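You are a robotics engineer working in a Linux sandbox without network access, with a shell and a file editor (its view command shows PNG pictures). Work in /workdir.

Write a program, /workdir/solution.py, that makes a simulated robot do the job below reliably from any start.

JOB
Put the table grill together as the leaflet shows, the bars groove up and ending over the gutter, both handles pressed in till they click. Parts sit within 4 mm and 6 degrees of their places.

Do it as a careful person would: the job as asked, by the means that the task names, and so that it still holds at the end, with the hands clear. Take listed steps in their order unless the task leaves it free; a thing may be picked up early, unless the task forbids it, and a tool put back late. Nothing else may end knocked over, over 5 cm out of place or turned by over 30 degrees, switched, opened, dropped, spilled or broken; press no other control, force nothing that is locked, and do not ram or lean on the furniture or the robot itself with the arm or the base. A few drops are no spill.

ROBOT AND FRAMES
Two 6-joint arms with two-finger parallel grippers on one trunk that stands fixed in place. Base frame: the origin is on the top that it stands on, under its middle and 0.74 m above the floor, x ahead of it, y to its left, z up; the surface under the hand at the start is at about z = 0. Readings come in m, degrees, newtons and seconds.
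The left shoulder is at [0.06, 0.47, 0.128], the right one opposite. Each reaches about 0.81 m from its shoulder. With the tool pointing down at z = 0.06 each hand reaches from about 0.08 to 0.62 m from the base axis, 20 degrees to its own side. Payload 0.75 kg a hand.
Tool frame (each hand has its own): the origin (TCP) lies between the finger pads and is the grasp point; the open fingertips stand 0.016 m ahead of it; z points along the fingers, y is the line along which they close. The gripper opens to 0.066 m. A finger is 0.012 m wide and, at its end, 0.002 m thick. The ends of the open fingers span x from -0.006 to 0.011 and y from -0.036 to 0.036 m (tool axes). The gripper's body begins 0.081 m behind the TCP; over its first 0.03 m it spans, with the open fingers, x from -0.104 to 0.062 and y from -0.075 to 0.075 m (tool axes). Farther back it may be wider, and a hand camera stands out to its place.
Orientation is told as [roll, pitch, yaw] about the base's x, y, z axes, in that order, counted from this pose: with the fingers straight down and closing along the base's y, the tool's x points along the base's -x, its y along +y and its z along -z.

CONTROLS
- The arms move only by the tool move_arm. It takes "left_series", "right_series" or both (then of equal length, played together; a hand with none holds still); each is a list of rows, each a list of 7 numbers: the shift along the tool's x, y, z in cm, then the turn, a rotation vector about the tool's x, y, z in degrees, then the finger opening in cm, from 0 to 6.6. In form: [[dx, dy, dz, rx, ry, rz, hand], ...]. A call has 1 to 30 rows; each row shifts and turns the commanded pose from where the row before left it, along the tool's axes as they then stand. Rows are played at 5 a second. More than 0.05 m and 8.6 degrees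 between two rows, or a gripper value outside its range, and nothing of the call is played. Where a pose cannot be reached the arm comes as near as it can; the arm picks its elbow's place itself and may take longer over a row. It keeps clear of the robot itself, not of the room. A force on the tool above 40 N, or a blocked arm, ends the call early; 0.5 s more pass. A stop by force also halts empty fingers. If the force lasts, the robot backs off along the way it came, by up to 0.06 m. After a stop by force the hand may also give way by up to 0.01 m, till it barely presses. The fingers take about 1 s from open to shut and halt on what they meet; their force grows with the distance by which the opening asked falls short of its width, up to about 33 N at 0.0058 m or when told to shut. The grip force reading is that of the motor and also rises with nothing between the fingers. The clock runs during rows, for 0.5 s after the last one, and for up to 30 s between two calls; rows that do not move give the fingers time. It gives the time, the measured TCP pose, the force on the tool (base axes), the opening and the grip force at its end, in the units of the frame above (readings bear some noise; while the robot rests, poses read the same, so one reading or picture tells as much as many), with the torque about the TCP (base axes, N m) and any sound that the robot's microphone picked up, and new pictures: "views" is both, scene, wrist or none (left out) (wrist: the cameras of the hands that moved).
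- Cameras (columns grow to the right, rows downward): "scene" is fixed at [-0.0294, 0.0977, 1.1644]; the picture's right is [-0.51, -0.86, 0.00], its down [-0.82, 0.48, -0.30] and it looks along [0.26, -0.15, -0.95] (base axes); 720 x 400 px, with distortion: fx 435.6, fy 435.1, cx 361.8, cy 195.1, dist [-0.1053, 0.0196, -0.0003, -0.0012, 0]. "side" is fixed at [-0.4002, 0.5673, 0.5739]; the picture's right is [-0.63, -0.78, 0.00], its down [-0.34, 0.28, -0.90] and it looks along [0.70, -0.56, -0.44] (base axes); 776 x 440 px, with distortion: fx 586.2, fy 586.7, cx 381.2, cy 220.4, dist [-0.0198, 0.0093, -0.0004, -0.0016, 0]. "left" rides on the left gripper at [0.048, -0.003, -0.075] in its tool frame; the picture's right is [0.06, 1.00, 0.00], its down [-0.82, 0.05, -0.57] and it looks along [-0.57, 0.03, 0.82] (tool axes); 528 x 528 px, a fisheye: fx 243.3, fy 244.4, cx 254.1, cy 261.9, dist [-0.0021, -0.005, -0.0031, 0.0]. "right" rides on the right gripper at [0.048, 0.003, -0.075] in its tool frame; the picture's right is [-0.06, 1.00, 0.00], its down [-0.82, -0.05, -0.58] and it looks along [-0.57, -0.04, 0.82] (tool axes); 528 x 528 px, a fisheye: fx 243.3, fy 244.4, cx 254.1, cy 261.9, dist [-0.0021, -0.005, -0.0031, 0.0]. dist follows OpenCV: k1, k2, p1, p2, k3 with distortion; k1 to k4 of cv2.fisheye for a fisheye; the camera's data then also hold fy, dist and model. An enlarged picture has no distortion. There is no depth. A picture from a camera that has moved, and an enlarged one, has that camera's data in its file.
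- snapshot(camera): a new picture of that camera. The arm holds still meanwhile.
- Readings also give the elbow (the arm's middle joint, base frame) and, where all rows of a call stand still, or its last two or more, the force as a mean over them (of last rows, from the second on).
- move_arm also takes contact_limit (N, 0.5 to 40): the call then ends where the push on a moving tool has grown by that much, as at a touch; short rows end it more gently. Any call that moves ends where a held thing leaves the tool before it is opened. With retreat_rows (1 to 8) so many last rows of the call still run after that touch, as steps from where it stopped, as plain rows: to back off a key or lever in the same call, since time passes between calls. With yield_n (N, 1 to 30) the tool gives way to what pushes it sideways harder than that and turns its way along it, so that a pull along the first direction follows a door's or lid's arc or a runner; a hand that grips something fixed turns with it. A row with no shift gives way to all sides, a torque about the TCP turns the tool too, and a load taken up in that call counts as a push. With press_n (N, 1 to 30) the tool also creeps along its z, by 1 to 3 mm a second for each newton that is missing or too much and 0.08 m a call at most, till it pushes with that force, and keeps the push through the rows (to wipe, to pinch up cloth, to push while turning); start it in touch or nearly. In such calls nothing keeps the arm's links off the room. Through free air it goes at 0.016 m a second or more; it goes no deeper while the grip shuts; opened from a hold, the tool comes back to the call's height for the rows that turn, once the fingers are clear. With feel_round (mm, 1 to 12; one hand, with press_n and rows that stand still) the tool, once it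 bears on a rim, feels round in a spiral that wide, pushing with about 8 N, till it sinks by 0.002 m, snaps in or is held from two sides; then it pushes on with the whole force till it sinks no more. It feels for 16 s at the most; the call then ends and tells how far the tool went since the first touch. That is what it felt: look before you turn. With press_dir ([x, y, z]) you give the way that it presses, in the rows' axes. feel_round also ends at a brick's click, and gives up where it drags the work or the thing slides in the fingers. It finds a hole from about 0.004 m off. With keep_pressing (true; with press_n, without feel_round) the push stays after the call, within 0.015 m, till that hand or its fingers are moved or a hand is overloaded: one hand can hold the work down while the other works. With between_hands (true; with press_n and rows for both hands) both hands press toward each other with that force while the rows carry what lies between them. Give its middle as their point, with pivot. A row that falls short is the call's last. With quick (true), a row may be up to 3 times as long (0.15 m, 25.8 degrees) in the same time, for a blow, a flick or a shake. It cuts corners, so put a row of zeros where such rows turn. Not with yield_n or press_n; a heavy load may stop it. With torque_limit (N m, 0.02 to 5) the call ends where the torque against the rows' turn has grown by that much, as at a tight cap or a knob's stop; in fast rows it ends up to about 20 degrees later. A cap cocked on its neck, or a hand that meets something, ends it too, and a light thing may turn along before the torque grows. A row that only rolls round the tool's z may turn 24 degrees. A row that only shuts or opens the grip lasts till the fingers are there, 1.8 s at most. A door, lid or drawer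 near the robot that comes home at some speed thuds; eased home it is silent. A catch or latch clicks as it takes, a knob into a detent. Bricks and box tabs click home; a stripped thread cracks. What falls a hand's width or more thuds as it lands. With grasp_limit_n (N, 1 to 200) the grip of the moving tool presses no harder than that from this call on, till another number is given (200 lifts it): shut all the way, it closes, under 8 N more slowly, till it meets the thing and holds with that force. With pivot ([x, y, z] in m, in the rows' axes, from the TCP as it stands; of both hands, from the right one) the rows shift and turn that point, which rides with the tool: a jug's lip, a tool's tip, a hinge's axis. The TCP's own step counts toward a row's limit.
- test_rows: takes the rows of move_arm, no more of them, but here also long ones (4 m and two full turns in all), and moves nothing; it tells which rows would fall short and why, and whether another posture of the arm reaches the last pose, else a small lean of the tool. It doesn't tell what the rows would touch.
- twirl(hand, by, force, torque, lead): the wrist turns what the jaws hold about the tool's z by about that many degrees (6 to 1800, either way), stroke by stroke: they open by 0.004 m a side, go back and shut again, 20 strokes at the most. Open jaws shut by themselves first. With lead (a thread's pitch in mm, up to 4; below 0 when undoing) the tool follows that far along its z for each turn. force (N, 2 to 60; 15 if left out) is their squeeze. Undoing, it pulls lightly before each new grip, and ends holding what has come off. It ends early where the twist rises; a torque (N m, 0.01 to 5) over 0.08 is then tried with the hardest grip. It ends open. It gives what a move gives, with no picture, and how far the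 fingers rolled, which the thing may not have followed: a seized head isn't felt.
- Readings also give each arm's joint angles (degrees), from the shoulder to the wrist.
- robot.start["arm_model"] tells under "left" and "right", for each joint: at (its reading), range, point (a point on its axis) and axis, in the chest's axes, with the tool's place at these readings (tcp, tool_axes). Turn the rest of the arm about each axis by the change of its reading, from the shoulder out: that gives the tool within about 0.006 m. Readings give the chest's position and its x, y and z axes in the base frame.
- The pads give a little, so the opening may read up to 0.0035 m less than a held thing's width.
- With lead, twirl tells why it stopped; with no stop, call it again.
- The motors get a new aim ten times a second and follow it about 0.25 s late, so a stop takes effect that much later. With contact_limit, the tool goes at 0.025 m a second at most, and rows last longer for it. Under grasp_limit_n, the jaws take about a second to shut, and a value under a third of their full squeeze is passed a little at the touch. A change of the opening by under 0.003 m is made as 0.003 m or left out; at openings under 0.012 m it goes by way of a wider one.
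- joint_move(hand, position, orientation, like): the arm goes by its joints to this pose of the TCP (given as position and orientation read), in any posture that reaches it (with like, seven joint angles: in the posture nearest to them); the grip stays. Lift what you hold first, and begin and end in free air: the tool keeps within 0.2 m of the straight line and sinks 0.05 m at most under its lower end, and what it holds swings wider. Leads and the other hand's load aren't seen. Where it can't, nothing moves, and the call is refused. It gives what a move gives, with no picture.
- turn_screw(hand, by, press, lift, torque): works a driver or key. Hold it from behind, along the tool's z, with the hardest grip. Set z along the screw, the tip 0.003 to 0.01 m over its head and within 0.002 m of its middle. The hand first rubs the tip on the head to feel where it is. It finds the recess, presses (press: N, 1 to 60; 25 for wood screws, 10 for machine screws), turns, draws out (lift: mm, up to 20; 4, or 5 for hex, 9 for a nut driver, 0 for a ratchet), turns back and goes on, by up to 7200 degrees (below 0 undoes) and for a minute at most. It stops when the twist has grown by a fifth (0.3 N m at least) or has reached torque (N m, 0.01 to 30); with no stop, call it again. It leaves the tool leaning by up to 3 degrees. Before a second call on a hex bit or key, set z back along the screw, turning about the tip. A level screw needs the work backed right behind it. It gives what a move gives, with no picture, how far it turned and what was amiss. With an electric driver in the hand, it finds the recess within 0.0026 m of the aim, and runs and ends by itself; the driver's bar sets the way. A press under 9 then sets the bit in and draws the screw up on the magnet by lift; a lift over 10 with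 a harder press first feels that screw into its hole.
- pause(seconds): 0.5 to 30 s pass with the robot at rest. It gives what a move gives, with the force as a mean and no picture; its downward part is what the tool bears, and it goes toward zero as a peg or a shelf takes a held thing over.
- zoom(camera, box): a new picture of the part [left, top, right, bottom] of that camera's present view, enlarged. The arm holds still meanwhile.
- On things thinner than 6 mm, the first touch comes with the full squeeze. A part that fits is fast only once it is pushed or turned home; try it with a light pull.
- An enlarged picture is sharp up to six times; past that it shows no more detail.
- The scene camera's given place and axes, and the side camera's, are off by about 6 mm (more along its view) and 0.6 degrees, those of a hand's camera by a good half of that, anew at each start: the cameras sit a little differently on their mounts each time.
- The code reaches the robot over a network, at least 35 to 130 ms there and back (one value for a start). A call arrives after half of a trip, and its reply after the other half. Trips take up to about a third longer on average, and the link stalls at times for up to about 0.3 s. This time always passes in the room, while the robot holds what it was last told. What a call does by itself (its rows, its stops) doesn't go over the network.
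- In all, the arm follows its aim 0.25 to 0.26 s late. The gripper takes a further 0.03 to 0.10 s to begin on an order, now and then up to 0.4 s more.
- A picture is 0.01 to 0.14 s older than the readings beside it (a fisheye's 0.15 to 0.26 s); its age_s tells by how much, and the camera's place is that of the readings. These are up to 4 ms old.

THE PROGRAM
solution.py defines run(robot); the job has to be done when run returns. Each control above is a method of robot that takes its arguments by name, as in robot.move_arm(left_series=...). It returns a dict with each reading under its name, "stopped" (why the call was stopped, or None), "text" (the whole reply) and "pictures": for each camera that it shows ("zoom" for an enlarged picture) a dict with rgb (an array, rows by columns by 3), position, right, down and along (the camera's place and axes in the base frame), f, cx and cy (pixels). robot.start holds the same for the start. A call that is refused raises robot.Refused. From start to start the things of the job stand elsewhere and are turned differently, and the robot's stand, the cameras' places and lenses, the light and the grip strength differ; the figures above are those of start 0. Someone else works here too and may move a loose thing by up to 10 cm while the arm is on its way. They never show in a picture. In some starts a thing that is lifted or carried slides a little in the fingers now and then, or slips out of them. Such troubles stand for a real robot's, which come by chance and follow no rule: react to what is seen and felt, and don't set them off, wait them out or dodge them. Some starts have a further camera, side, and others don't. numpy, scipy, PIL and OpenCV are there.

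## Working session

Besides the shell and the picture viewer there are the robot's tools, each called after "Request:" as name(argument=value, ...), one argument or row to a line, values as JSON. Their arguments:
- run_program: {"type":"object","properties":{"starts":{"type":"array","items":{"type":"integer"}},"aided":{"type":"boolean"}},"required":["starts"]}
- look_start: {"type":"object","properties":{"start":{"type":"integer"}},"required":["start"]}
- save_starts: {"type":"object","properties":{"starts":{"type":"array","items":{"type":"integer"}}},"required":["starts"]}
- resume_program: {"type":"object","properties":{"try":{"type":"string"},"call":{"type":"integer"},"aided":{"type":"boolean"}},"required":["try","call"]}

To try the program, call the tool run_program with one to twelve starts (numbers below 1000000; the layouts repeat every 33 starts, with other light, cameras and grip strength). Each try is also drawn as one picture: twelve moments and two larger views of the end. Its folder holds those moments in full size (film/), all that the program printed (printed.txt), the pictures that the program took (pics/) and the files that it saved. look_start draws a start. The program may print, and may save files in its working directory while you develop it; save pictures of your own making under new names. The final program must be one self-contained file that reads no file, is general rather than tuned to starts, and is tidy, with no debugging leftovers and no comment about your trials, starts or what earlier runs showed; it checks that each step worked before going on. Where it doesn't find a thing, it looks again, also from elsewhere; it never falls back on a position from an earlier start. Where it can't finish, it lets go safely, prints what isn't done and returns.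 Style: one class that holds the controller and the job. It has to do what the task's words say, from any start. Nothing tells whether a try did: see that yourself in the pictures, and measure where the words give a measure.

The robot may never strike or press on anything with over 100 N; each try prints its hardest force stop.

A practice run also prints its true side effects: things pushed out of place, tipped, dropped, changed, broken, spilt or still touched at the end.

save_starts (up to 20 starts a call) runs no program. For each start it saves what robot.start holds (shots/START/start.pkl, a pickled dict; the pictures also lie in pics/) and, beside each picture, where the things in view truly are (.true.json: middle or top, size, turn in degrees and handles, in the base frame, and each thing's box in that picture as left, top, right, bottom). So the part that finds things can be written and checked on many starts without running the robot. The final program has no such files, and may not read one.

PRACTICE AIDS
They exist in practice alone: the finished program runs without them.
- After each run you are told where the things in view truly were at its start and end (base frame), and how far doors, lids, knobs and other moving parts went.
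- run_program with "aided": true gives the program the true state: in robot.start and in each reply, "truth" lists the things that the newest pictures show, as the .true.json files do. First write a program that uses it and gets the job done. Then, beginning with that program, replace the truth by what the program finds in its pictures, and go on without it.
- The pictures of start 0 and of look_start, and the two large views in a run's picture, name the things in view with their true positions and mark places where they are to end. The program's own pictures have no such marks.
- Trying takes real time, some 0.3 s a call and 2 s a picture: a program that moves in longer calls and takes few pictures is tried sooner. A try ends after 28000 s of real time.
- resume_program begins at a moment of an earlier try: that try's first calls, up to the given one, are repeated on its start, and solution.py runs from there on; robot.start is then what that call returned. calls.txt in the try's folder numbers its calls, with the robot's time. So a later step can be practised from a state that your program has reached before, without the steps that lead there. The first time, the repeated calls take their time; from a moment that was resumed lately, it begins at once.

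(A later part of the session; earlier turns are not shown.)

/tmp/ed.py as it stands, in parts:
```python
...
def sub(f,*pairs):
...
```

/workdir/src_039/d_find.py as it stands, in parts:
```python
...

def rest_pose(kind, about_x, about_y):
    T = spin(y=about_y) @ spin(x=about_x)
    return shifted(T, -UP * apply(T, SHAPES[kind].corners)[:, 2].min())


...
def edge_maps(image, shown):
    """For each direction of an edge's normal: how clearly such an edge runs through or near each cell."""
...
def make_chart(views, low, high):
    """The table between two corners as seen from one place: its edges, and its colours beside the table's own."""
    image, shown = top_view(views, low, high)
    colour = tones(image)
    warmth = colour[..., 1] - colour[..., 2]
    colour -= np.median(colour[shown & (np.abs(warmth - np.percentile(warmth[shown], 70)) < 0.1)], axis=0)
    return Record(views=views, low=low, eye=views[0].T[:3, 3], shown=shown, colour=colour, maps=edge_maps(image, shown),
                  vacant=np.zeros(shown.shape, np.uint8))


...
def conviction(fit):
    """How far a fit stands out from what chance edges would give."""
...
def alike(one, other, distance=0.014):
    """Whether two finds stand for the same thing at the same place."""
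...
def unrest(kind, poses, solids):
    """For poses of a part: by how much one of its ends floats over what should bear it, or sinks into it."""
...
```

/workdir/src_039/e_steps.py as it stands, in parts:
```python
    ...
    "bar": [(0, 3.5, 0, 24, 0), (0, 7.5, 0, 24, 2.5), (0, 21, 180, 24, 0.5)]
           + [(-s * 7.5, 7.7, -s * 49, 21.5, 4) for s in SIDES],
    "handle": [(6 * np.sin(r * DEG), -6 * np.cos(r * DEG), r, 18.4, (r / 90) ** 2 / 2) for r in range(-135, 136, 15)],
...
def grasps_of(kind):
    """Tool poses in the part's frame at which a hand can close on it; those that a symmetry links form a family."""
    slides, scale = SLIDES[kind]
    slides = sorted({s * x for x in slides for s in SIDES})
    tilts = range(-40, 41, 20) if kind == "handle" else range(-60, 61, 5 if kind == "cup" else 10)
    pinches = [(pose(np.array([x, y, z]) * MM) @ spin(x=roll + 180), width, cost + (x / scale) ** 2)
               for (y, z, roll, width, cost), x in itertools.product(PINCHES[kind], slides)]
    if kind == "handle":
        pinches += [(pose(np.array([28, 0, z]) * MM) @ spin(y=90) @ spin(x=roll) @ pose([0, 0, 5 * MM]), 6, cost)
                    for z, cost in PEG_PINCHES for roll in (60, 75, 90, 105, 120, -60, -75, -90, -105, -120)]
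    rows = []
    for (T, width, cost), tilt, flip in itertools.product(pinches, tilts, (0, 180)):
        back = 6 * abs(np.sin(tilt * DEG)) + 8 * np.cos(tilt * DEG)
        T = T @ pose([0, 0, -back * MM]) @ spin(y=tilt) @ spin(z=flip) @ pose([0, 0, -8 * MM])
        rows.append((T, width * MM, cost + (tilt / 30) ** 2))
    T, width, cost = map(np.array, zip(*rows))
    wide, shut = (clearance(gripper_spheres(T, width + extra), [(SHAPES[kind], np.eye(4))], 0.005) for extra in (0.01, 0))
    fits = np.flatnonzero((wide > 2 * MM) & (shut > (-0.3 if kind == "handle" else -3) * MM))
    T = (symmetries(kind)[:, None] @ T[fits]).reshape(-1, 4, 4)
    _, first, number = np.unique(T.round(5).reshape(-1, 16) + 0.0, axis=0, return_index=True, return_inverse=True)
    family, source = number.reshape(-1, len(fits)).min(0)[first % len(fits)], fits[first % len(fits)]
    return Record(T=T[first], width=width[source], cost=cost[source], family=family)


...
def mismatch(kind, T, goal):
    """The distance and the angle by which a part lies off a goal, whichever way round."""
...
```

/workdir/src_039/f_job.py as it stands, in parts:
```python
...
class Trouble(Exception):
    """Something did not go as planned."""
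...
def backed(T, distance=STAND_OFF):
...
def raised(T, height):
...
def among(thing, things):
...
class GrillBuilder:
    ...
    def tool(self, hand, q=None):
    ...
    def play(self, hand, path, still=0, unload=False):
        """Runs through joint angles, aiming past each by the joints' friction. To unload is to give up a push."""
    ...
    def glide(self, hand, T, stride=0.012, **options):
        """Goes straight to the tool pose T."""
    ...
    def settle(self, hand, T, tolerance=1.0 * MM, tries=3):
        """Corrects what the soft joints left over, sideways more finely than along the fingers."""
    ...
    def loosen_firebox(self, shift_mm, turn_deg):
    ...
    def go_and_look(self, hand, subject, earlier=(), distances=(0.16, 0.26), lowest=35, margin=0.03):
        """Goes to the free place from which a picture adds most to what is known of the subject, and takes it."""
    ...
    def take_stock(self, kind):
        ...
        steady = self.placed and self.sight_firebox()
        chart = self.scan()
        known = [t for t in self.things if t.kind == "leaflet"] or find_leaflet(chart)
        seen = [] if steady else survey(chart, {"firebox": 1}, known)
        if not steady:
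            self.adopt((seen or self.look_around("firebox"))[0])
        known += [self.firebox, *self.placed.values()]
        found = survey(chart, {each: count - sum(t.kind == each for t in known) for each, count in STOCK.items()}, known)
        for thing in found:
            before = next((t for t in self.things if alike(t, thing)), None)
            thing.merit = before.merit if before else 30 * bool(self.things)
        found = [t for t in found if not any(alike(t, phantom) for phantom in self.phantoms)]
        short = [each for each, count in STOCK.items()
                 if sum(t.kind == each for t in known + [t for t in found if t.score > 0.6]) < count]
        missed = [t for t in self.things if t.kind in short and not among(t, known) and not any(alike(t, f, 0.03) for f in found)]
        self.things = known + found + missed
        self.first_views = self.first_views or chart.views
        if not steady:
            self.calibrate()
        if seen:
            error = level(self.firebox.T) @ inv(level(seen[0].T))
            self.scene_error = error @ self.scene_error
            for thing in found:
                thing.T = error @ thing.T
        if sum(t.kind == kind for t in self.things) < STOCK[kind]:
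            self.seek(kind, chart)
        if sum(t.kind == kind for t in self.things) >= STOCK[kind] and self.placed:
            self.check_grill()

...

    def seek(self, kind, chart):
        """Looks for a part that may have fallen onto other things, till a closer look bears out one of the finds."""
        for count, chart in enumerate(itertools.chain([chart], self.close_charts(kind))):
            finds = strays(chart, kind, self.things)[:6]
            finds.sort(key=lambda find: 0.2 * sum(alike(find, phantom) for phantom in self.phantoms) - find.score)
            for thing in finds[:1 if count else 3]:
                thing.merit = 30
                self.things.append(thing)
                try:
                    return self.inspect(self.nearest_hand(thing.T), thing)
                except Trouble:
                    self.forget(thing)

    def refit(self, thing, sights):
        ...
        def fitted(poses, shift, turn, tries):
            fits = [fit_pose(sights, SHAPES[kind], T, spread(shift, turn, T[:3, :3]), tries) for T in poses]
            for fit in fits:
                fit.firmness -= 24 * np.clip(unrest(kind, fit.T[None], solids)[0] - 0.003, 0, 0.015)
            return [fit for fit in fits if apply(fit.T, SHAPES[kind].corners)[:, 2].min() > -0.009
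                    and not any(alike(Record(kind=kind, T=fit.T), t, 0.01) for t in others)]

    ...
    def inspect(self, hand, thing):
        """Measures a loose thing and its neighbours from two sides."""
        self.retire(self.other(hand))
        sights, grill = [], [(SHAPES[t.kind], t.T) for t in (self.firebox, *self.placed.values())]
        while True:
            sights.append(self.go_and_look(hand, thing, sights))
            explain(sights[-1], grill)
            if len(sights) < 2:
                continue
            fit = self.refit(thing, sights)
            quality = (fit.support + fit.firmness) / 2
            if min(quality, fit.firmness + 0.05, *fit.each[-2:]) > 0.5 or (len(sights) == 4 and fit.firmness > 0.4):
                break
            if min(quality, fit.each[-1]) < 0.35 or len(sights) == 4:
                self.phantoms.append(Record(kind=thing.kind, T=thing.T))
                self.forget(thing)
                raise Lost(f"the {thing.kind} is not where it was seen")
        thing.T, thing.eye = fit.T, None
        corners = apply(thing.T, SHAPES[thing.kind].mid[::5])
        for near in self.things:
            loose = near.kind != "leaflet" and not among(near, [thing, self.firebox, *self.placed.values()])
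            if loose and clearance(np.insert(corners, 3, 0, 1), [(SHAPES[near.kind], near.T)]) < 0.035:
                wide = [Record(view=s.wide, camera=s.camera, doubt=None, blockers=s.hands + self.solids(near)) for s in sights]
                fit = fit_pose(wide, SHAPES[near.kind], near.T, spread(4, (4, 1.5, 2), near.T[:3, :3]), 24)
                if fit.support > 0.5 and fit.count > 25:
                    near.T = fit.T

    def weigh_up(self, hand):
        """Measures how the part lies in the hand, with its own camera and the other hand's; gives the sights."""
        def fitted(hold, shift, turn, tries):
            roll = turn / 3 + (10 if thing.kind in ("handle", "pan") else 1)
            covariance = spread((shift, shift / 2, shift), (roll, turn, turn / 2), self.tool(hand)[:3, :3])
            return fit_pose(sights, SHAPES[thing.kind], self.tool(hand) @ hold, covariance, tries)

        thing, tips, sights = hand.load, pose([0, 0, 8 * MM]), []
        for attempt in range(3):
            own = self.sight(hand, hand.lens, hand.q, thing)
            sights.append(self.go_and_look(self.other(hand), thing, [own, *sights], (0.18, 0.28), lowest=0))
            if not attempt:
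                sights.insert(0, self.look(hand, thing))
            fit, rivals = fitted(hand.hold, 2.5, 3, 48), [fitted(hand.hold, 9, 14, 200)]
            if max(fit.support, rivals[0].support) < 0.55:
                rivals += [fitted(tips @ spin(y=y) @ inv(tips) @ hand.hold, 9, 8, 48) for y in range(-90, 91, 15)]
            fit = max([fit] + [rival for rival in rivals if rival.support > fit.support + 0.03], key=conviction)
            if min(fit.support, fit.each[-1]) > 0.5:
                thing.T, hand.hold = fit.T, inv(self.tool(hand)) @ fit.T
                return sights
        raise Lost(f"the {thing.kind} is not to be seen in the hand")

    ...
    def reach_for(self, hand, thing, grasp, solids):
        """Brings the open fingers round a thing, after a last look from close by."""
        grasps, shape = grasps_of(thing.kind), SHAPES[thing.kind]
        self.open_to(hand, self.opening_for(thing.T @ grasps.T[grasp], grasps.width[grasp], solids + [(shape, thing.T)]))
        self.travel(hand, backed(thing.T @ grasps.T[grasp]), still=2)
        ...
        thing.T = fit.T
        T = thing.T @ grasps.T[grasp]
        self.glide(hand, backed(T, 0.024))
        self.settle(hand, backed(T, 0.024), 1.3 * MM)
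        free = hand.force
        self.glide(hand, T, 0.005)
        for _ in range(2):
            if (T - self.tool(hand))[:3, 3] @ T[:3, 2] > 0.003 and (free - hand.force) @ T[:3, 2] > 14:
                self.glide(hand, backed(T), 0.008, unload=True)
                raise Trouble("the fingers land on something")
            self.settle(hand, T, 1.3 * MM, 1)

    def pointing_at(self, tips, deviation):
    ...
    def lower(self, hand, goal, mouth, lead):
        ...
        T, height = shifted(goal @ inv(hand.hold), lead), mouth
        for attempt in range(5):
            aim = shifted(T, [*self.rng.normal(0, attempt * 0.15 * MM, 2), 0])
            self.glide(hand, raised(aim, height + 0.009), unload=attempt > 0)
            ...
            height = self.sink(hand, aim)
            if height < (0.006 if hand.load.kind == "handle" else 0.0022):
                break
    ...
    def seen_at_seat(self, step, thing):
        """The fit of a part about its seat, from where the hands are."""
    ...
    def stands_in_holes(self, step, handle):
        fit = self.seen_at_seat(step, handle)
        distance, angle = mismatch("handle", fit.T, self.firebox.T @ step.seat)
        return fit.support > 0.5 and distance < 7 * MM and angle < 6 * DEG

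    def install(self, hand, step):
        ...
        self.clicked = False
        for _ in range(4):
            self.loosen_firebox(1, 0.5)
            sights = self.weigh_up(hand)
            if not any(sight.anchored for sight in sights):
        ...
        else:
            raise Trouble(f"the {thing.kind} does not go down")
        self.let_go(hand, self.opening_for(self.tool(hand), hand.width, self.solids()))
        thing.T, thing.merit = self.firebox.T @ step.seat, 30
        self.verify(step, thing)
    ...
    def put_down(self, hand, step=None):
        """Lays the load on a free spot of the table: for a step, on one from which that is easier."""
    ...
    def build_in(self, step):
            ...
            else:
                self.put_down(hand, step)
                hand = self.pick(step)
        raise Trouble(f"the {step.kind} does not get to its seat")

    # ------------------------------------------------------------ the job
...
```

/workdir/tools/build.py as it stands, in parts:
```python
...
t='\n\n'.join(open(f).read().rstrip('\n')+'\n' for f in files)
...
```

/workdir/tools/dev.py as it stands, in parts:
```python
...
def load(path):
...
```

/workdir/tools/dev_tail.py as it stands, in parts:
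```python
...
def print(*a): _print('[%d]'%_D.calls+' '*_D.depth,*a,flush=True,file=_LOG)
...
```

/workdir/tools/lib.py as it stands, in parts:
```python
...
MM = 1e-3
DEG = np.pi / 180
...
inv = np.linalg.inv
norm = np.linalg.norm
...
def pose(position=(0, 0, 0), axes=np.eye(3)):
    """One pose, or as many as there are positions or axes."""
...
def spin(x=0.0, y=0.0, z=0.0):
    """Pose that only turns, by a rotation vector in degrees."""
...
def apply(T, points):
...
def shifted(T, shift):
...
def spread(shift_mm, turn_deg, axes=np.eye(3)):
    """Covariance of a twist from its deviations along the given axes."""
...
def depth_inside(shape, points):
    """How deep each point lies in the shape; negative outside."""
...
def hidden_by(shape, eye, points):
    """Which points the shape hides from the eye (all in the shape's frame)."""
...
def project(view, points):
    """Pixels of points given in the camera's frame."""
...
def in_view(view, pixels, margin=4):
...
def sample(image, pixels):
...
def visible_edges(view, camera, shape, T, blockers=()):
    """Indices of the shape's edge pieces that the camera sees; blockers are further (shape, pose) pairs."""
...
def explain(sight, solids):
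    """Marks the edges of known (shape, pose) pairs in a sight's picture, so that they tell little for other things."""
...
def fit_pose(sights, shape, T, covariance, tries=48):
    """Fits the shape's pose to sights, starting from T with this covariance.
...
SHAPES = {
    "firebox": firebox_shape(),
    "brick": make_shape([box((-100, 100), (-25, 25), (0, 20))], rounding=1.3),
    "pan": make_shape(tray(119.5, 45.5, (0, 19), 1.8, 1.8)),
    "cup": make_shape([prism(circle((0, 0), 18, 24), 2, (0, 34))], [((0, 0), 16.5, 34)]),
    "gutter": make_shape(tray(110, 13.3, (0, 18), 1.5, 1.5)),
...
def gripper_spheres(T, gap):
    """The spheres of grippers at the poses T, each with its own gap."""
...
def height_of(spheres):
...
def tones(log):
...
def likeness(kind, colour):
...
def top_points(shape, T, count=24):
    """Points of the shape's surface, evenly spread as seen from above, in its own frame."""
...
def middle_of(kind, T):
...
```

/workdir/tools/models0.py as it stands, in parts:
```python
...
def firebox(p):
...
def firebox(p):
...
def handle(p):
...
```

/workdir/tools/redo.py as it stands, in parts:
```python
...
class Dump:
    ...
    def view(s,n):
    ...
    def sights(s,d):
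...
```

```bash
cd /workdir && ls runs | tr '\n' ' ' | cut -c1-3000; du -sh runs; df -h . | tail -1
cat > /tmp/col1.py <<'E'
import sys,glob,pickle;sys.path.insert(0,'/workdir/tools')
from redo import *
KIND={'fire brick':'brick','ember pan':'pan','grease cup':'cup','grease gutter':'gutter','notched rail':'rail','grooved grill bar':'bar','wooden grill handle':'handle'}
def table(view):
    c=tones(np.log(view.image[::6,::6]));g=np.stack(np.meshgrid(np.arange(0,view.size[0],6),np.arange(0,view.size[1],6)),-1);sh=in_view(view,g,8)
    w=c[...,1]-c[...,2];return np.median(c[sh&(np.abs(w-np.percentile(w[sh],70))<.1)],axis=0)
out=[]
for run in sorted(glob.glob('/workdir/runs/03[249]_*')):
    try: D=Dump(run.split('/')[-1]+'/../'+run.split('/')[-1])
    except Exception as e: print(run,e);continue
    by={}
    for d in D.fits:
        if d['who']=='refit': by.setdefault(d['call'],[]).append(d)
    for call,ds in by.items():
        d=max(ds,key=lambda d:(d['support']-.3)*d['count']);k=d['kind'];T=d['out']
        c=[norm(np.array(t['centre'])-middle_of(k,T)) for t in d['truth'] if KIND.get(t['name'])==k]
        S=D.sights(d);cols=[]
        for (n,*_),s in zip(d['sights'],S):
            wide=s.view if s.view.fisheye else D.view(n-1)
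            sh=SHAPES[k];mid=apply(T,sh.mid[visible_edges(s.view,s.camera,sh,T,s.blockers)])
            if len(mid)<4: continue
            P=apply(T,top_points(sh,T));px=project(s.view,apply(inv(s.camera),P));ok=in_view(s.view,px)
            for b,B in s.blockers: ok&=~hidden_by(b,apply(inv(B),s.camera[:3,3]),apply(inv(B),P))
            if ok.sum()<3: continue
            cols.append(np.median(tones(np.log(sample(s.view.image,px[ok][None])[0])),axis=0)-table(wide))
        if cols: out.append((run[-12:],call,k,min(c,default=1),d['support'],d['count'],np.array(cols)))
    D.cache={}
pickle.dump(out,open('/tmp/col1.pkl','wb'))
E
python3 tools/build.py >/dev/null; OMP_NUM_THREADS=1 timeout 560 python3 /tmp/col1.py; echo done
```

```text
002_start0 003_start0 004_start0 005_start0 005_start2 006_start1 006_start12 006_start13 006_start19 006_start3 006_start4 006_start5 007_start2 008_start0 009_start0 010_start0 011_start0 012_start0 013_start0 014_start0 015_start0 016_start0 017_start0 018_start0 019_start0 020_start0 021_start0 022_start0 023_start0 024_start0 025_start0 026_start0 027_start0 028_start0 029_start1 029_start2 030_start13 030_start15 030_start2 030_start3 030_start5 030_start7 031_start2 032_start1 032_start12 032_start2 032_start4 032_start8 032_start9 033_start1 033_start3 034_start0 034_start10 034_start11 034_start14 034_start16 034_start17 034_start19 034_start2 034_start3 034_start6 035_start11 036_start0 037_start0 038_start0 039_start2 039_start34 039_start35 039_start37 039_start38 039_start40 039_start41 039_start42 039_start45 039_start46 039_start48 039_start51 
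6.6G	runs
/dev/vda        252G  8.5G   73G  11% /
done
```

```bash
cd /workdir && cat > /tmp/col2.py <<'E'
import pickle,numpy as np
np.set_printoptions(precision=2,suppress=True,linewidth=200)
O=pickle.load(open('/tmp/col1.pkl','rb'));print(len(O))
for k in('handle','bar','brick','rail','gutter','cup','pan'):
    R=np.array([np.median(o[6],0) for o in O if o[2]==k and o[3]<.008]);print(k,len(R),'real pct',np.percentile(R,[0,3,50,97,100],axis=0).T.round(2).tolist())
    if k in('handle','bar','cup','rail','gutter','brick','pan'):
        for o in O:
            if o[2]==k and o[3]>=.02 and o[4]>.38: print('    ph',o[0],o[1],'%.0f mm sup %.2f cnt %d'%(o[3]*1000,o[4],o[5]),np.median(o[6],0))
E
python3 /tmp/col2.py | cut -c1-170 | head -110
```

```text
1233
handle 58 real pct [[-0.66, -0.54, -0.33, -0.12, 0.09], [0.01, 0.05, 0.21, 0.29, 0.3], [-0.08, -0.07, -0.0, 0.15, 0.17]]
    ph s/032_start4 740 33 mm sup 0.44 cnt 165 [-0.08 -0.04  0.05]
    ph s/032_start4 742 28 mm sup 0.39 cnt 243 [ 0.01 -0.09  0.12]
    ph /034_start16 648 123 mm sup 0.43 cnt 189 [-0.97 -0.3   0.58]
    ph /034_start16 651 141 mm sup 0.41 cnt 258 [-0.9  -0.28  0.48]
    ph /034_start16 654 102 mm sup 0.45 cnt 161 [-1.09  0.   -0.01]
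    ph /039_start37 1320 86 mm sup 0.43 cnt 139 [-0.95 -0.18  0.31]
    ph /039_start37 1323 25 mm sup 0.44 cnt 152 [-0.89 -0.21  0.34]
    ph /039_start37 1326 28 mm sup 0.38 cnt 194 [-1.02 -0.1   0.21]
    ph /039_start37 1402 126 mm sup 0.47 cnt 102 [-0.04 -0.13  0.18]
    ph /039_start37 1405 127 mm sup 0.43 cnt 138 [ 0.5  -0.13  0.17]
    ph /039_start37 1408 116 mm sup 0.49 cnt 101 [-0.17 -0.15  0.27]
    ph /039_start37 1426 122 mm sup 0.45 cnt 126 [-0.54 -0.17  0.27]
    ph /039_start37 1429 125 mm sup 0.42 cnt 163 [-0.7  -0.16  0.24]
    ph /039_start37 1432 125 mm sup 0.43 cnt 186 [ 0.09 -0.14  0.22]
    ph /039_start37 1450 126 mm sup 0.49 cnt 99 [-0.53 -0.16  0.25]
    ph /039_start37 1453 104 mm sup 0.45 cnt 145 [-0.58 -0.18  0.27]
    ph /039_start37 1456 126 mm sup 0.45 cnt 182 [-0.58 -0.15  0.23]
    ph /039_start37 1500 126 mm sup 0.42 cnt 131 [ 0.03 -0.1   0.16]
    ph /039_start37 1503 133 mm sup 0.39 cnt 198 [-0.07 -0.15  0.23]
    ph /039_start37 1506 120 mm sup 0.48 cnt 116 [-0.4  -0.16  0.29]
    ph /039_start37 1526 101 mm sup 0.61 cnt 48 [-0.71 -0.12  0.19]
    ph /039_start37 1542 105 mm sup 0.57 cnt 53 [ 0.54 -0.1   0.14]
    ph /039_start37 1588 123 mm sup 0.51 cnt 51 [-0.73 -0.15  0.26]
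    ph /039_start37 1591 110 mm sup 0.47 cnt 65 [-0.67 -0.14  0.21]
    ph /039_start37 1623 125 mm sup 0.48 cnt 78 [ 0.3  -0.1   0.16]
    ph /039_start37 1626 100 mm sup 0.45 cnt 137 [-0.34 -0.09  0.14]
    ph /039_start37 1629 148 mm sup 0.42 cnt 244 [ 0.3  -0.08  0.11]
    ph /039_start37 1668 107 mm sup 0.47 cnt 113 [-0.68 -0.1   0.2 ]
    ph /039_start37 1671 130 mm sup 0.50 cnt 99 [-0.48 -0.08  0.13]
    ph /039_start37 1704 182 mm sup 0.45 cnt 105 [ 0.53 -0.13  0.19]
    ph /039_start37 1707 161 mm sup 0.50 cnt 123 [ 0.14 -0.14  0.21]
    ph /039_start37 1710 101 mm sup 0.51 cnt 129 [ 0.2  -0.13  0.2 ]
    ph /039_start38 738 161 mm sup 0.38 cnt 87 [-0.12  0.01 -0.02]
    ph /039_start45 775 83 mm sup 0.48 cnt 130 [ 0.25 -0.16  0.22]
    ph /039_start45 778 78 mm sup 0.44 cnt 182 [ 0.14 -0.14  0.2 ]
    ph /039_start45 781 91 mm sup 0.58 cnt 100 [ 0.37 -0.16  0.22]
    ph /039_start45 800 75 mm sup 0.43 cnt 114 [-0.19 -0.01  0.  ]
    ph /039_start45 803 90 mm sup 0.47 cnt 165 [ 0.26 -0.15  0.23]
    ph /039_start45 806 85 mm sup 0.47 cnt 190 [-0.21 -0.01  0.  ]
    ph /039_start45 852 111 mm sup 0.53 cnt 62 [-0.1  -0.01  0.  ]
    ph /039_start45 855 113 mm sup 0.42 cnt 112 [-0.08 -0.01  0.01]
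    ph /039_start45 858 93 mm sup 0.44 cnt 149 [-0.15 -0.01  0.02]
bar 161 real pct [[-1.02, -0.96, -0.74, -0.07, 0.05], [-0.42, -0.4, -0.31, -0.23, -0.18], [0.35, 0.41, 0.52, 0.62, 0.64]]
    ph s/032_start8 611 23 mm sup 0.64 cnt 297 [-1.13 -0.28  0.54]
    ph s/039_start2 616 21 mm sup 0.65 cnt 239 [-0.7  -0.17  0.35]
    ph /039_start37 958 34 mm sup 0.73 cnt 217 [-0.16 -0.17  0.32]
    ph /039_start37 961 33 mm sup 0.71 cnt 320 [-0.15 -0.13  0.3 ]
    ph /039_start37 964 28 mm sup 0.70 cnt 464 [-0.29 -0.15  0.32]
brick 69 real pct [[0.02, 0.11, 0.24, 0.42, 0.75], [-0.01, -0.01, -0.0, 0.02, 0.09], [-0.15, -0.08, -0.04, -0.02, -0.01]]
    ph s/032_start1 797 504 mm sup 0.64 cnt 134 [ 0.07 -0.    0.01]
    ph s/032_start1 800 503 mm sup 0.60 cnt 204 [ 0.05 -0.    0.01]
    ph s/032_start1 803 504 mm sup 0.62 cnt 264 [ 0.04 -0.    0.01]
    ph s/032_start1 828 325 mm sup 0.62 cnt 152 [0.07 0.01 0.  ]
    ph s/032_start1 859 229 mm sup 0.52 cnt 131 [ 0.01  0.01 -0.  ]
    ph s/032_start1 861 240 mm sup 0.54 cnt 187 [ 0.05  0.01 -0.  ]
    ph s/032_start1 863 231 mm sup 0.45 cnt 278 [0.07 0.   0.  ]
    ph s/032_start1 867 467 mm sup 0.47 cnt 146 [ 0.02 -0.01  0.01]
    ph s/032_start1 872 560 mm sup 0.45 cnt 107 [-0.04  0.   -0.01]
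    ph s/032_start1 881 230 mm sup 0.73 cnt 100 [-0.09  0.   -0.  ]
    ph s/032_start1 884 215 mm sup 0.52 cnt 189 [-0.18 -0.01  0.01]
    ph s/032_start1 892 182 mm sup 0.58 cnt 143 [ 0.03 -0.01  0.02]
    ph s/032_start1 894 181 mm sup 0.46 cnt 219 [-0.07 -0.01  0.03]
    ph s/032_start1 896 181 mm sup 0.48 cnt 262 [-0.04 -0.05  0.15]
    ph s/032_start1 905 209 mm sup 0.56 cnt 144 [-0.49 -0.    0.01]
    ph s/032_start1 913 211 mm sup 0.70 cnt 119 [-0.17 -0.01  0.01]
    ph s/032_start1 918 219 mm sup 0.73 cnt 105 [-0.13  0.   -0.01]
    ph s/032_start1 958 463 mm sup 0.59 cnt 123 [ 0.02  0.01 -0.  ]
    ph s/032_start1 963 218 mm sup 0.52 cnt 128 [ 0.11 -0.   -0.  ]
    ph s/032_start1 967 231 mm sup 0.49 cnt 142 [ 0.16 -0.   -0.01]
    ph s/032_start1 977 218 mm sup 0.58 cnt 131 [0.02 0.   0.  ]
    ph s/032_start1 987 200 mm sup 0.49 cnt 120 [ 0.03 -0.   -0.01]
    ph s/032_start1 990 211 mm sup 0.52 cnt 141 [ 0.04 -0.   -0.01]
    ph s/032_start1 993 203 mm sup 0.43 cnt 240 [ 0.02 -0.   -0.01]
    ph s/032_start1 1001 160 mm sup 0.69 cnt 103 [ 0.02 -0.    0.01]
    ph s/032_start1 1004 158 mm sup 0.62 cnt 195 [-0.01 -0.    0.01]
    ph s/032_start1 1007 154 mm sup 0.58 cnt 273 [-0.05 -0.    0.01]
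    ph s/032_start1 1016 389 mm sup 0.54 cnt 130 [-0.   -0.01  0.  ]
    ph s/032_start1 1018 389 mm sup 0.45 cnt 196 [ 0.06 -0.   -0.01]
    ph s/032_start1 1020 392 mm sup 0.50 cnt 241 [ 0.04  0.   -0.01]
    ph s/032_start1 1028 420 mm sup 0.51 cnt 144 [0.02 0.   0.  ]
    ph s/032_start1 1036 233 mm sup 0.62 cnt 108 [-0.06  0.   -0.  ]
    ph s/032_start1 1040 271 mm sup 0.50 cnt 145 [ 0.11 -0.01 -0.  ]
    ph s/032_start1 1043 272 mm sup 0.46 cnt 215 [ 0.06 -0.01 -0.01]
    ph s/032_start1 1076 191 mm sup 0.49 cnt 139 [-0.01  0.01 -0.02]
    ph s/032_start1 1080 476 mm sup 0.53 cnt 131 [0.03 0.   0.01]
    ph s/032_start1 1083 475 mm sup 0.51 cnt 165 [ 0.06 -0.    0.  ]
    ph s/032_start1 1087 506 mm sup 0.71 cnt 125 [ 0.05 -0.    0.01]
    ph s/032_start1 1092 509 mm sup 0.42 cnt 119 [-0.05 -0.   -0.  ]
    ph s/032_start1 1128 196 mm sup 0.50 cnt 141 [ 0.08  0.01 -0.  ]
    ph s/032_start1 1133 446 mm sup 0.47 cnt 139 [-0.  0. -0.]
    ph s/032_start1 1135 461 mm sup 0.51 cnt 184 [ 0.02 -0.   -0.01]
    ph s/032_start1 1137 472 mm sup 0.49 cnt 257 [ 0.05 -0.   -0.  ]
    ph s/032_start1 1142 191 mm sup 0.50 cnt 132 [-0.02  0.01  0.01]
    ph s/032_start1 1151 245 mm sup 0.71 cnt 108 [ 0.12  0.   -0.  ]
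    ph s/032_start1 1154 244 mm sup 0.48 cnt 183 [ 0.04 -0.   -0.01]
    ph s/032_start1 1164 166 mm sup 0.44 cnt 132 [-0.42 -0.01 -0.  ]
    ph s/032_start1 1167 170 mm sup 0.41 cnt 211 [-0.16 -0.01 -0.  ]
    ph s/032_start1 1176 250 mm sup 0.47 cnt 132 [ 0.02  0.01 -0.02]
    ph s/032_start1 1185 265 mm sup 0.63 cnt 138 [-0.8  -0.26  0.45]
    ph s/032_start1 1190 252 mm sup 0.66 cnt 139 [-0.76 -0.22  0.38]
    ph s/032_start1 1265 486 mm sup 0.57 cnt 132 [ 0.04 -0.    0.01]
    ph s/032_start1 1267 498 mm sup 0.60 cnt 188 [ 0.06 -0.    0.01]
    ph s/032_start1 1270 493 mm sup 0.58 cnt 247 [0.03 0.   0.01]
    ph s/032_start1 1274 549 mm sup 0.52 cnt 149 [-0.58  0.01  0.01]
    ph s/032_start1 1277 561 mm sup 0.46 cnt 194 [-0.02 -0.01 -0.  ]
    ph s/032_start1 1279 565 mm sup 0.44 cnt 266 [-0.16 -0.    0.  ]
    ph s/032_start1 1283 210 mm sup 0.59 cnt 144 [ 0.05  0.01 -0.01]
    ph s/032_start1 1292 54 mm sup 0.72 cnt 146 [-0.77 -0.04  0.1 ]Traceback (most recent call last):
  File "/tmp/col2.py", line 8, in <module>
    if o[2]==k and o[3]>=.02 and o[4]>.38: print('    ph',o[0],o[1],'%.0f mm sup %.2f cnt %d'%(o[3]*1000,o[4],o[5]),np.median(o[6],0))
                                           ~~~~~^^^^^^^^^^^^^^^^^^^^^^^^^^^^^^^^^^^^^^^^^^^^^^^^^^^^^^^^^^^^^^^^^^^^^^^^^^^^^^^^^^^^^^
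BrokenPipeError: [Errno 32] Broken pipe
```

```bash
cd /workdir && cat > /tmp/col3.py <<'E'
import sys,glob,pickle;sys.path.insert(0,'/workdir/tools')
from redo import *
KIND={'fire brick':'brick','ember pan':'pan','grease cup':'cup','grease gutter':'gutter','notched rail':'rail','grooved grill bar':'bar','wooden grill handle':'handle'}
def table(view):
    c=tones(np.log(view.image[::6,::6]));g=np.stack(np.meshgrid(np.arange(0,view.size[0],6),np.arange(0,view.size[1],6)),-1);sh=in_view(view,g,8)
    w=c[...,1]-c[...,2];return np.median(c[sh&(np.abs(w-np.percentile(w[sh],70))<.1)],axis=0)
@functools.cache
def core(k):
    sh=SHAPES[k];P=np.random.default_rng(0).uniform(sh.low,sh.high,(2000,3));return P[depth_inside(sh,P)>0][:40]
out=[]
for run in sorted(glob.glob('/workdir/runs/03[249]_*')):
    try: D=Dump(run.split('/')[-1]+'/../'+run.split('/')[-1])
    except Exception as e: print(run,e);continue
    by={}
    for d in D.fits:
        if d['who']=='refit' and len(d['sights'])>1: by.setdefault(d['call'],[]).append(d)
    for call,ds in by.items():
        d=max(ds,key=lambda d:(d['support']-.3)*d['count']);k=d['kind'];T=d['out']
        c=[norm(np.array(t['centre'])-middle_of(k,T)) for t in d['truth'] if KIND.get(t['name'])==k]
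        S=D.sights(d);cols=[]
        for (n,*_),s in zip(d['sights'],S):
            wide=s.view if s.view.fisheye else D.view(n-1)
            P=apply(T,core(k));px=project(wide,apply(inv(s.camera),P));ok=in_view(wide,px)
            for b,B in s.blockers: ok&=~hidden_by(b,apply(inv(B),s.camera[:3,3]),apply(inv(B),P))
            if ok.any(): cols.append(tones(np.log(sample(wide.image,px[ok][None])[0]))-table(wide))
        if cols: out.append((run[-12:],call,k,min(c,default=1),d['support'],d['count'],cols))
    D.cache={}
pickle.dump(out,open('/tmp/col3.pkl','wb'))
E
OMP_NUM_THREADS=1 timeout 560 python3 /tmp/col3.py
cat > /tmp/col4.py <<'E'
import sys;sys.path.insert(0,'/workdir/tools')
from redo import *
np.set_printoptions(precision=2,suppress=True,linewidth=200)
O=pickle.load(open('/tmp/col3.pkl','rb'));print(len(O))
for k in('handle','bar','brick','rail','gutter','cup','pan'):
    L=lambda o:likeness(k,np.vstack(o[6])).mean()
    R=np.array([L(o) for o in O if o[2]==k and o[3]<.008]);P=np.array([L(o) for o in O if o[2]==k and o[3]>.04 and o[4]>.4]+[0])
    print(k,len(R),'real',np.sort(R)[:6],np.percentile(R,[25,50]),'phantom',len(P)-1,np.percentile(P,[25,50,75,90,100]))
    print('   ',np.percentile([np.median(np.vstack(o[6]),0) for o in O if o[2]==k and o[3]<.008],[2,50,98],axis=0).T.round(2).tolist())
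E
python3 /tmp/col4.py
```

```text
1235
handle 58 real [0.22 0.28 0.34 0.35 0.36 0.36] [0.4  0.45] phantom 36 [0.01 0.02 0.04 0.05 0.07]
    [[-0.61, -0.42, -0.25], [0.23, 0.29, 0.35], [-0.13, -0.03, 0.08]]
bar 161 real [0.13 0.13 0.17 0.22 0.23 0.25] [0.38 0.44] phantom 0 [0. 0. 0. 0. 0.]
    [[-0.88, -0.68, -0.1], [-0.37, -0.28, -0.21], [0.4, 0.5, 0.6]]
brick 69 real [0.03 0.17 0.25 0.26 0.29 0.43] [0.54 0.66] phantom 588 [0.21 0.29 0.36 0.44 0.64]
    [[0.15, 0.24, 0.39], [-0.01, -0.0, 0.01], [-0.06, -0.04, -0.02]]
rail 63 real [0.16 0.21 0.23 0.25 0.29 0.29] [0.41 0.49] phantom 29 [0.18 0.27 0.3  0.32 0.53]
    [[-0.77, -0.31, 0.39], [-0.19, -0.06, 0.01], [-0.03, 0.1, 0.24]]
gutter 32 real [0.08 0.24 0.29 0.32 0.33 0.34] [0.36 0.38] phantom 11 [0.28 0.35 0.37 0.38 0.38]
    [[-0.4, -0.11, 0.43], [-0.17, -0.15, -0.08], [0.06, 0.18, 0.22]]
cup 28 real [0.17 0.17 0.2  0.21 0.23 0.25] [0.32 0.4 ] phantom 4 [0.03 0.03 0.03 0.03 0.03]
    [[-0.6, -0.34, -0.08], [-0.18, -0.16, -0.03], [0.07, 0.19, 0.23]]
pan 39 real [0.   0.02 0.02 0.02 0.04 0.2 ] [0.25 0.37] phantom 21 [0.01 0.02 0.03 0.03 0.3 ]
    [[-0.67, -0.33, 0.1], [-0.08, -0.05, 0.03], [-0.01, 0.13, 0.18]]
```

```bash
cd /workdir && cat > /tmp/hs1.py <<'E'
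import glob,re
for run in sorted(glob.glob('/workdir/runs/03[49]_*')):
    on=False;s=''
    for l in open(run+'/dev.txt'):
        if 'install' in l and 'TROUBLE' not in l: on='handle' in l; s+=' || '*on
        if 'press_home' in l: on=False
        if on:
            if m:=re.search(r'sink \w+ (-?[\d.]+)',l): s+=' %.0f'%float(m[1])
            if 'fit weigh' in l: s+=' w'
            if m:=re.search(r'seen_at_seat/handle n=2 sup ([\d.]+)\S* firm ([\d.-]+)',l): s+=' [%s %s]'%(m[1],m[2])
            if 'TROUBLE' in l: s+=' T'
    print(run[-11:],s)
E
python3 /tmp/hs1.py
```

```text
/034_start0  ||  w 1 [0.70 0.68] [0.71 0.68] ||  w 1 [0.73 0.70] [0.76 0.68]
034_start10  ||  w 0 [0.78 0.76] [0.81 0.75] ||  w 0 [0.75 0.68] [0.74 0.66]
034_start11  ||  w 1 [0.70 0.64] [0.71 0.69] ||  w 0 [0.72 0.73] [0.72 0.69]
034_start14  ||  w 0 [0.72 0.69] [0.74 0.70] ||  w 0 [0.76 0.71] [0.80 0.74]
034_start16  ||  w 1 [0.71 0.69] [0.74 0.69] ||  w T ||  w 1 [0.69 0.66] [0.74 0.67]
034_start17  ||  w 0 [0.74 0.66] [0.68 0.66] ||  w 1 [0.71 0.66] [0.73 0.65]
034_start19  ||  w 1 [0.73 0.67] [0.74 0.70] ||  w 1 [0.76 0.65] [0.74 0.62]
/034_start2 
/034_start3  ||  w 1 [0.68 0.68] [0.70 0.67] ||  w 1 [0.69 0.62] [0.75 0.67]
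/034_start6  ||  w 1 [0.73 0.66] [0.76 0.68] ||  w 1 [0.71 0.68] [0.76 0.71]
/039_start2  ||  w 19 0 [0.74 0.74] [0.74 0.73] ||  w T ||  w 0 [0.74 0.68] [0.70 0.65]
039_start34  ||  w 0 [0.73 0.66] [0.73 0.70] ||  w 1 [0.73 0.70] [0.78 0.71]
039_start35  ||  T w ||  w 1 [0.63 0.56] [0.73 0.65] ||  w 1 [0.69 0.63] [0.69 0.61]
039_start37  ||  w 19 18 19 19 -0 [0.56 0.48] [0.41 0.39] T T T T T T T T T T T T -2 T w ||  w -0 [0.76 0.62]
039_start38  ||  w 1 [0.71 0.66] [0.75 0.64] ||  w 0 [0.74 0.70] [0.73 0.68]
039_start40  ||  w 0 [0.70 0.68] [0.73 0.65] ||  w 0 [0.71 0.68] [0.76 0.72]
039_start41  ||  w w 1 [0.73 0.66] [0.75 0.68] ||  w 1 [0.76 0.67] [0.78 0.67]
039_start42  ||  T w ||  w 0 [0.68 0.63] [0.71 0.62] ||  w 0 [0.75 0.69] [0.78 0.73]
039_start45  ||  w 0 [0.70 0.60] [0.72 0.67] ||  w 0 [0.70 0.66] [0.71 0.69]
039_start46  ||  w 1 [0.74 0.66] [0.77 0.69] ||  w 0 [0.76 0.73] [0.77 0.71]
039_start48  ||  w 18 18 18 19 19 w 0 [0.76 0.70] [0.76 0.68] ||  w 1 [0.71 0.65] [0.76 0.69]
039_start51  ||  w 1 [0.71 0.65] [0.74 0.68] ||  w w 1 [0.75 0.67] [0.77 0.69]
```

```bash
cd /workdir && cat > /tmp/e9.py <<'E'
import sys;sys.path.insert(0,'/workdir/tools')
from ed import *
sub('src/d_find.py',
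'''def rest_pose(kind''','''def beside_table(image, shown):
    """The tones of a picture's logarithm beside those of the table, which is most of what is warm in it."""
    colour = tones(image)
    warmth = colour[..., 1] - colour[..., 2]
    return colour - np.median(colour[shown & (np.abs(warmth - np.percentile(warmth[shown], 70)) < 0.1)], axis=0)


def grip_colouring(sights, T):
    """How well the colour that the sights show along a handle's grip at T suits a handle."""
    points, colours = apply(T, np.linspace([-0.033, 0, 0], [0.033, 0, 0], 12)), []
    for sight in sights:
        seen = ~np.any([hidden_by(shape, apply(inv(B), sight.camera[:3, 3]), apply(inv(B), points))
                        for shape, B in sight.blockers], axis=0)
        colours += list(sample(sight.colour, project(sight.wide, apply(inv(sight.camera), points))[None])[0, seen])
    return likeness("handle", np.array(colours)).mean() if colours else 0.0


def rest_pose(kind''',
'''    colour = tones(image)
    warmth = colour[..., 1] - colour[..., 2]
    colour -= np.median(colour[shown & (np.abs(warmth - np.percentile(warmth[shown], 70)) < 0.1)], axis=0)
    return Record(views=views, low=low, eye=views[0].T[:3, 3], shown=shown, colour=colour, maps=edge_maps(image, shown),
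                  vacant=np.zeros(shown.shape, np.uint8))
''','''    return Record(views=views, low=low, eye=views[0].T[:3, 3], shown=shown, colour=beside_table(image, shown),
                  maps=edge_maps(image, shown), vacant=np.zeros(shown.shape, np.uint8))
''')
sub('src/e_steps.py',
'''[(-s * 7.5, 7.7, -s * 49, 21.5, 4)''','''[(-s * 7.1, 8.2, -s * 44, 21.5, 4)''',
'''    pinches = [(pose(np.array([x, y, z]) * MM) @ spin(x=roll + 180), width, cost + (x / scale) ** 2)
''','''    pinches = [(pose(np.array([x, y, z]) * MM) @ spin(x=roll + 180), width,
                cost + (x / scale) ** 2 * (8 if kind == "rail" and roll % 180 else 1))
''')
sub('src/f_job.py',
# doubtful finds
'''        found = [t for t in found if not any(alike(t, phantom) for phantom in self.phantoms)]
''','''        found = [t for t in found if not any(alike(t, phantom) for phantom in self.phantoms)]
        doubtful = [t for t in found if t.kind == kind and t.merit > 10 and t.score < 0.55]
        found = [t for t in found if not among(t, doubtful)]
''',
'''            for thing in found:
                thing.T = error @ thing.T
''','''            for thing in found + doubtful:
                thing.T = error @ thing.T
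''',
'''            self.seek(kind, chart)
''','''            self.seek(kind, chart, doubtful)
''',
'''    def seek(self, kind, chart):''','''    def seek(self, kind, chart, doubtful):''',
'''            for thing in finds[:1 if count else 3]:
''','''            for thing in finds[:1] if count else finds[:3] + [t for t in doubtful if not any(alike(t, f) for f in finds[:3])]:
''',
# colour
'''                fit.firmness -= 24 * np.clip(unrest(kind, fit.T[None], solids)[0] - 0.003, 0, 0.015)
''','''                fit.firmness -= 24 * np.clip(unrest(kind, fit.T[None], solids)[0] - 0.003, 0, 0.015)
                fit.firmness -= 1.5 * max(0.2 - grip_colouring(sights, fit.T), 0) if kind == "handle" else 0
''',
'''            sights.append(self.go_and_look(hand, thing, sights))
            explain(sights[-1], grill)
''','''            sight = self.go_and_look(hand, thing, sights)
            sight.colour = beside_table(np.log(sight.wide.image), sight.wide.image.max(-1) > 24)
            explain(sight, grill)
            sights.append(sight)
''',
'''(len(sights) == 4 and fit.firmness > 0.4):''','''(len(sights) == 4 and min(quality, fit.firmness + 0.05) > 0.46):''',
'''for y in range(-90, 91, 15)]''','''for y in range(-165, 181, 15)]''',
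# fingertips
'''        T = thing.T @ grasps.T[grasp]
        self.glide(hand, backed(T, 0.024))
''','''        T, floor = thing.T @ grasps.T[grasp], min(apply(thing.T, shape.corners)[:, 2].min(), 0.002)
        T = raised(T, np.clip(floor + 0.7 * MM - height_of(gripper_spheres(T, hand.opening)), 0, 0.003))
        self.glide(hand, backed(T, 0.024))
''',
'''            if (T - self.tool(hand))[:3, 3] @ T[:3, 2] > 0.003 and (free - hand.force) @ T[:3, 2] > 14:
                self.glide(hand, backed(T), 0.008, unload=True)
                raise Trouble("the fingers land on something")
            self.settle(hand, T, 1.3 * MM, 1)
''','''            short = (T - self.tool(hand))[:3, 3] @ T[:3, 2]
            if (free - hand.force) @ T[:3, 2] > 14:
                if short > 0.004:
                    self.glide(hand, backed(T), 0.008, unload=True)
                    raise Trouble("the fingers land on something")
                T = backed(T, short)
                self.play(hand, [hand.q], unload=True)
            self.settle(hand, T, 1.3 * MM, 1)
''',
# landings
'''        for attempt in range(5):
            aim = shifted(T''','''        handle = hand.load.kind == "handle"
        for attempt in range(2 if handle else 4):
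            aim = shifted(T''',
'''            if height < (0.006 if hand.load.kind == "handle" else 0.0022):''','''            if height < (6 if handle else 2.2 + 0.4 * attempt) * MM:''',
'''        fit = self.seen_at_seat(step, handle)
        distance, angle = mismatch("handle", fit.T, self.firebox.T @ step.seat)
        return fit.support > 0.5 and distance < 7 * MM and angle < 6 * DEG
''','''        fit = self.seen_at_seat(step, handle)
        distance, angle = mismatch("handle", fit.T, self.firebox.T @ step.seat)
        return fit.support > 0.5 and distance < 7 * MM and angle < 6 * DEG
''',
'''        for _ in range(4):
            self.loosen_firebox(1, 0.5)
''','''        for _ in range(6 if step.kind == "handle" else 3):
            self.loosen_firebox(1, 0.5)
''',
'''        else:
            raise Trouble(f"the {thing.kind} does not go down")
''','''        else:
            self.put_down(hand, step)
            raise Trouble(f"the {thing.kind} does not go down")
''')
E
python3 /tmp/e9.py && python3 tools/build.py && grep -n "seen_at_seat/handle" runs/039_start37/dev.txt | head -3 && cat > /tmp/hr1.py <<'E'
import sys,glob;sys.path.insert(0,'/workdir/tools')
from redo import *
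for run in ['039_start37','039_start35','039_start42','034_start3','039_start45']:
    D=Dump(run);seen=set()
    for d in D.fits:
        if d['who']=='seen_at_seat' and d['kind']=='handle' and d['call'] not in seen:
            seen.add(d['call']);S=D.sights(d);T=d['T']
            f=fit_pose(S,SHAPES['handle'],T,d['cov']);s='%s %d base %.2f/%.2f c%.0f'%(run,d['call'],f.support,f.firmness,conviction(f))
            for r in(-45,-30,-15,15,30,45):
                g=fit_pose(S,SHAPES['handle'],f.T@spin(x=r),spread(2.5,(7,2,2),f.T[:3,:3]),16);s+=' | %d: %.2f c%.0f a%.0f'%(r,g.support,conviction(g),mismatch('handle',g.T,T)[1]/DEG)
            print(s)
E
OMP_NUM_THREADS=1 python3 /tmp/hr1.py
```

```text
311:[1278]    fit seen_at_seat/handle n=2 sup 0.56/0.58/0.54 firm 0.48 cnt 134 d [-5.9  1.5  1. ] [ 0.1 -1.1 -0. ] truth-fit [-4.   6.5 -0.3]  others [0.56, 0.55, 0.49, 0.4, 0.39, 0.38]
312:[1283]    fit seen_at_seat/handle n=2 sup 0.41/0.53/0.31 firm 0.39 cnt 144 d [-1.5  0.7 -1.8] [-0.3  0.4 -4.3] truth-fit [ 14.8 -25.7 -13.5]  others [0.41, 0.39, 0.36, 0.36, 0.35, 0.35]
419:[1781]    fit seen_at_seat/handle n=2 sup 0.76/0.76/0.73 firm 0.62 cnt 116 d [ 0.2 -0.1 -0.2] [-0.5 -0.1  0. ] truth-fit [-3.5  0.3 -0. ]  others [0.76, 0.7, 0.6, 0.51, 0.48, 0.45]
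039_start37 1278 base 0.56/0.48 c29 | -45: 0.69 c31 a45 | -30: 0.66 c31 a33 | -15: 0.57 c29 a13 | 15: 0.74 c57 a14 | 30: 0.52 c26 a31 | 45: 0.53 c25 a40
039_start37 1283 base 0.39/0.29 c5 | -45: 0.41 c5 a46 | -30: 0.40 c5 a30 | -15: 0.39 c4 a20 | 15: 0.35 c3 a14 | 30: 0.36 c3 a24 | 45: 0.39 c7 a52
039_start37 1781 base 0.75/0.59 c43 | -45: 0.50 c14 a38 | -30: 0.53 c23 a25 | -15: 0.66 c34 a7 | 15: 0.76 c43 a0 | 30: 0.61 c29 a32 | 45: 0.62 c27 a46
039_start35 964 base 0.63/0.55 c33 | -45: 0.55 c23 a41 | -30: 0.57 c24 a25 | -15: 0.58 c24 a17 | 15: 0.48 c20 a14 | 30: 0.42 c11 a32 | 45: 0.40 c8 a49
039_start35 970 base 0.72/0.62 c40 | -45: 0.60 c24 a41 | -30: 0.61 c25 a19 | -15: 0.62 c25 a19 | 15: 0.58 c24 a5 | 30: 0.46 c16 a33 | 45: 0.45 c14 a46
039_start35 1040 base 0.67/0.60 c40 | -45: 0.45 c12 a50 | -30: 0.49 c18 a26 | -15: 0.55 c26 a9 | 15: 0.55 c27 a15 | 30: 0.58 c25 a35 | 45: 0.62 c27 a42
039_start35 1045 base 0.70/0.64 c45 | -45: 0.42 c11 a46 | -30: 0.53 c26 a24 | -15: 0.55 c26 a12 | 15: 0.60 c32 a18 | 30: 0.60 c31 a30 | 45: 0.60 c30 a46
039_start42 964 base 0.68/0.63 c45 | -45: 0.61 c30 a51 | -30: 0.57 c28 a29 | -15: 0.58 c27 a14 | 15: 0.69 c47 a1 | 30: 0.53 c28 a23 | 45: 0.51 c27 a42
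039_start42 970 base 0.71/0.62 c55 | -45: 0.63 c32 a45 | -30: 0.59 c28 a24 | -15: 0.62 c34 a12 | 15: 0.55 c30 a17 | 30: 0.55 c27 a31 | 45: 0.55 c28 a41
039_start42 1039 base 0.74/0.70 c37 | -45: 0.55 c22 a50 | -30: 0.56 c22 a27 | -15: 0.60 c26 a16 | 15: 0.65 c27 a13 | 30: 0.67 c27 a25 | 45: 0.69 c25 a43
039_start42 1045 base 0.77/0.73 c60 | -45: 0.56 c32 a50 | -30: 0.61 c34 a29 | -15: 0.62 c36 a17 | 15: 0.62 c31 a17 | 30: 0.67 c32 a33 | 45: 0.70 c33 a44
034_start3 576 base 0.68/0.66 c51 | -45: 0.55 c25 a50 | -30: 0.53 c25 a29 | -15: 0.62 c42 a4 | 15: 0.53 c30 a9 | 30: 0.53 c26 a36 | 45: 0.53 c25 a36
034_start3 582 base 0.70/0.66 c59 | -45: 0.56 c26 a43 | -30: 0.57 c28 a21 | -15: 0.56 c31 a16 | 15: 0.51 c26 a15 | 30: 0.54 c24 a38 | 45: 0.54 c24 a38
034_start3 648 base 0.68/0.62 c38 | -45: 0.47 c18 a43 | -30: 0.50 c19 a28 | -15: 0.69 c38 a0 | 15: 0.62 c29 a9 | 30: 0.54 c22 a22 | 45: 0.53 c22 a54
034_start3 654 base 0.74/0.64 c44 | -45: 0.47 c20 a45 | -30: 0.49 c19 a30 | -15: 0.60 c31 a12 | 15: 0.68 c35 a9 | 30: 0.56 c27 a27 | 45: 0.56 c25 a46
039_start45 732 base 0.70/0.60 c42 | -45: 0.56 c22 a53 | -30: 0.54 c17 a39 | -15: 0.58 c26 a13 | 15: 0.50 c22 a11 | 30: 0.51 c25 a32 | 45: 0.50 c25 a38
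039_start45 737 base 0.71/0.66 c51 | -45: 0.59 c27 a40 | -30: 0.61 c32 a24 | -15: 0.61 c35 a17 | 15: 0.61 c38 a4 | 30: 0.53 c30 a36 | 45: 0.50 c27 a53
039_start45 943 base 0.69/0.66 c56 | -45: 0.50 c28 a38 | -30: 0.52 c30 a26 | -15: 0.52 c29 a17 | 15: 0.57 c36 a16 | 30: 0.54 c31 a25 | 45: 0.58 c28 a54
039_start45 948 base 0.71/0.68 c61 | -45: 0.54 c33 a39 | -30: 0.54 c32 a31 | -15: 0.59 c41 a10 | 15: 0.58 c37 a18 | 30: 0.62 c37 a35 | 45: 0.59 c33 a45
```

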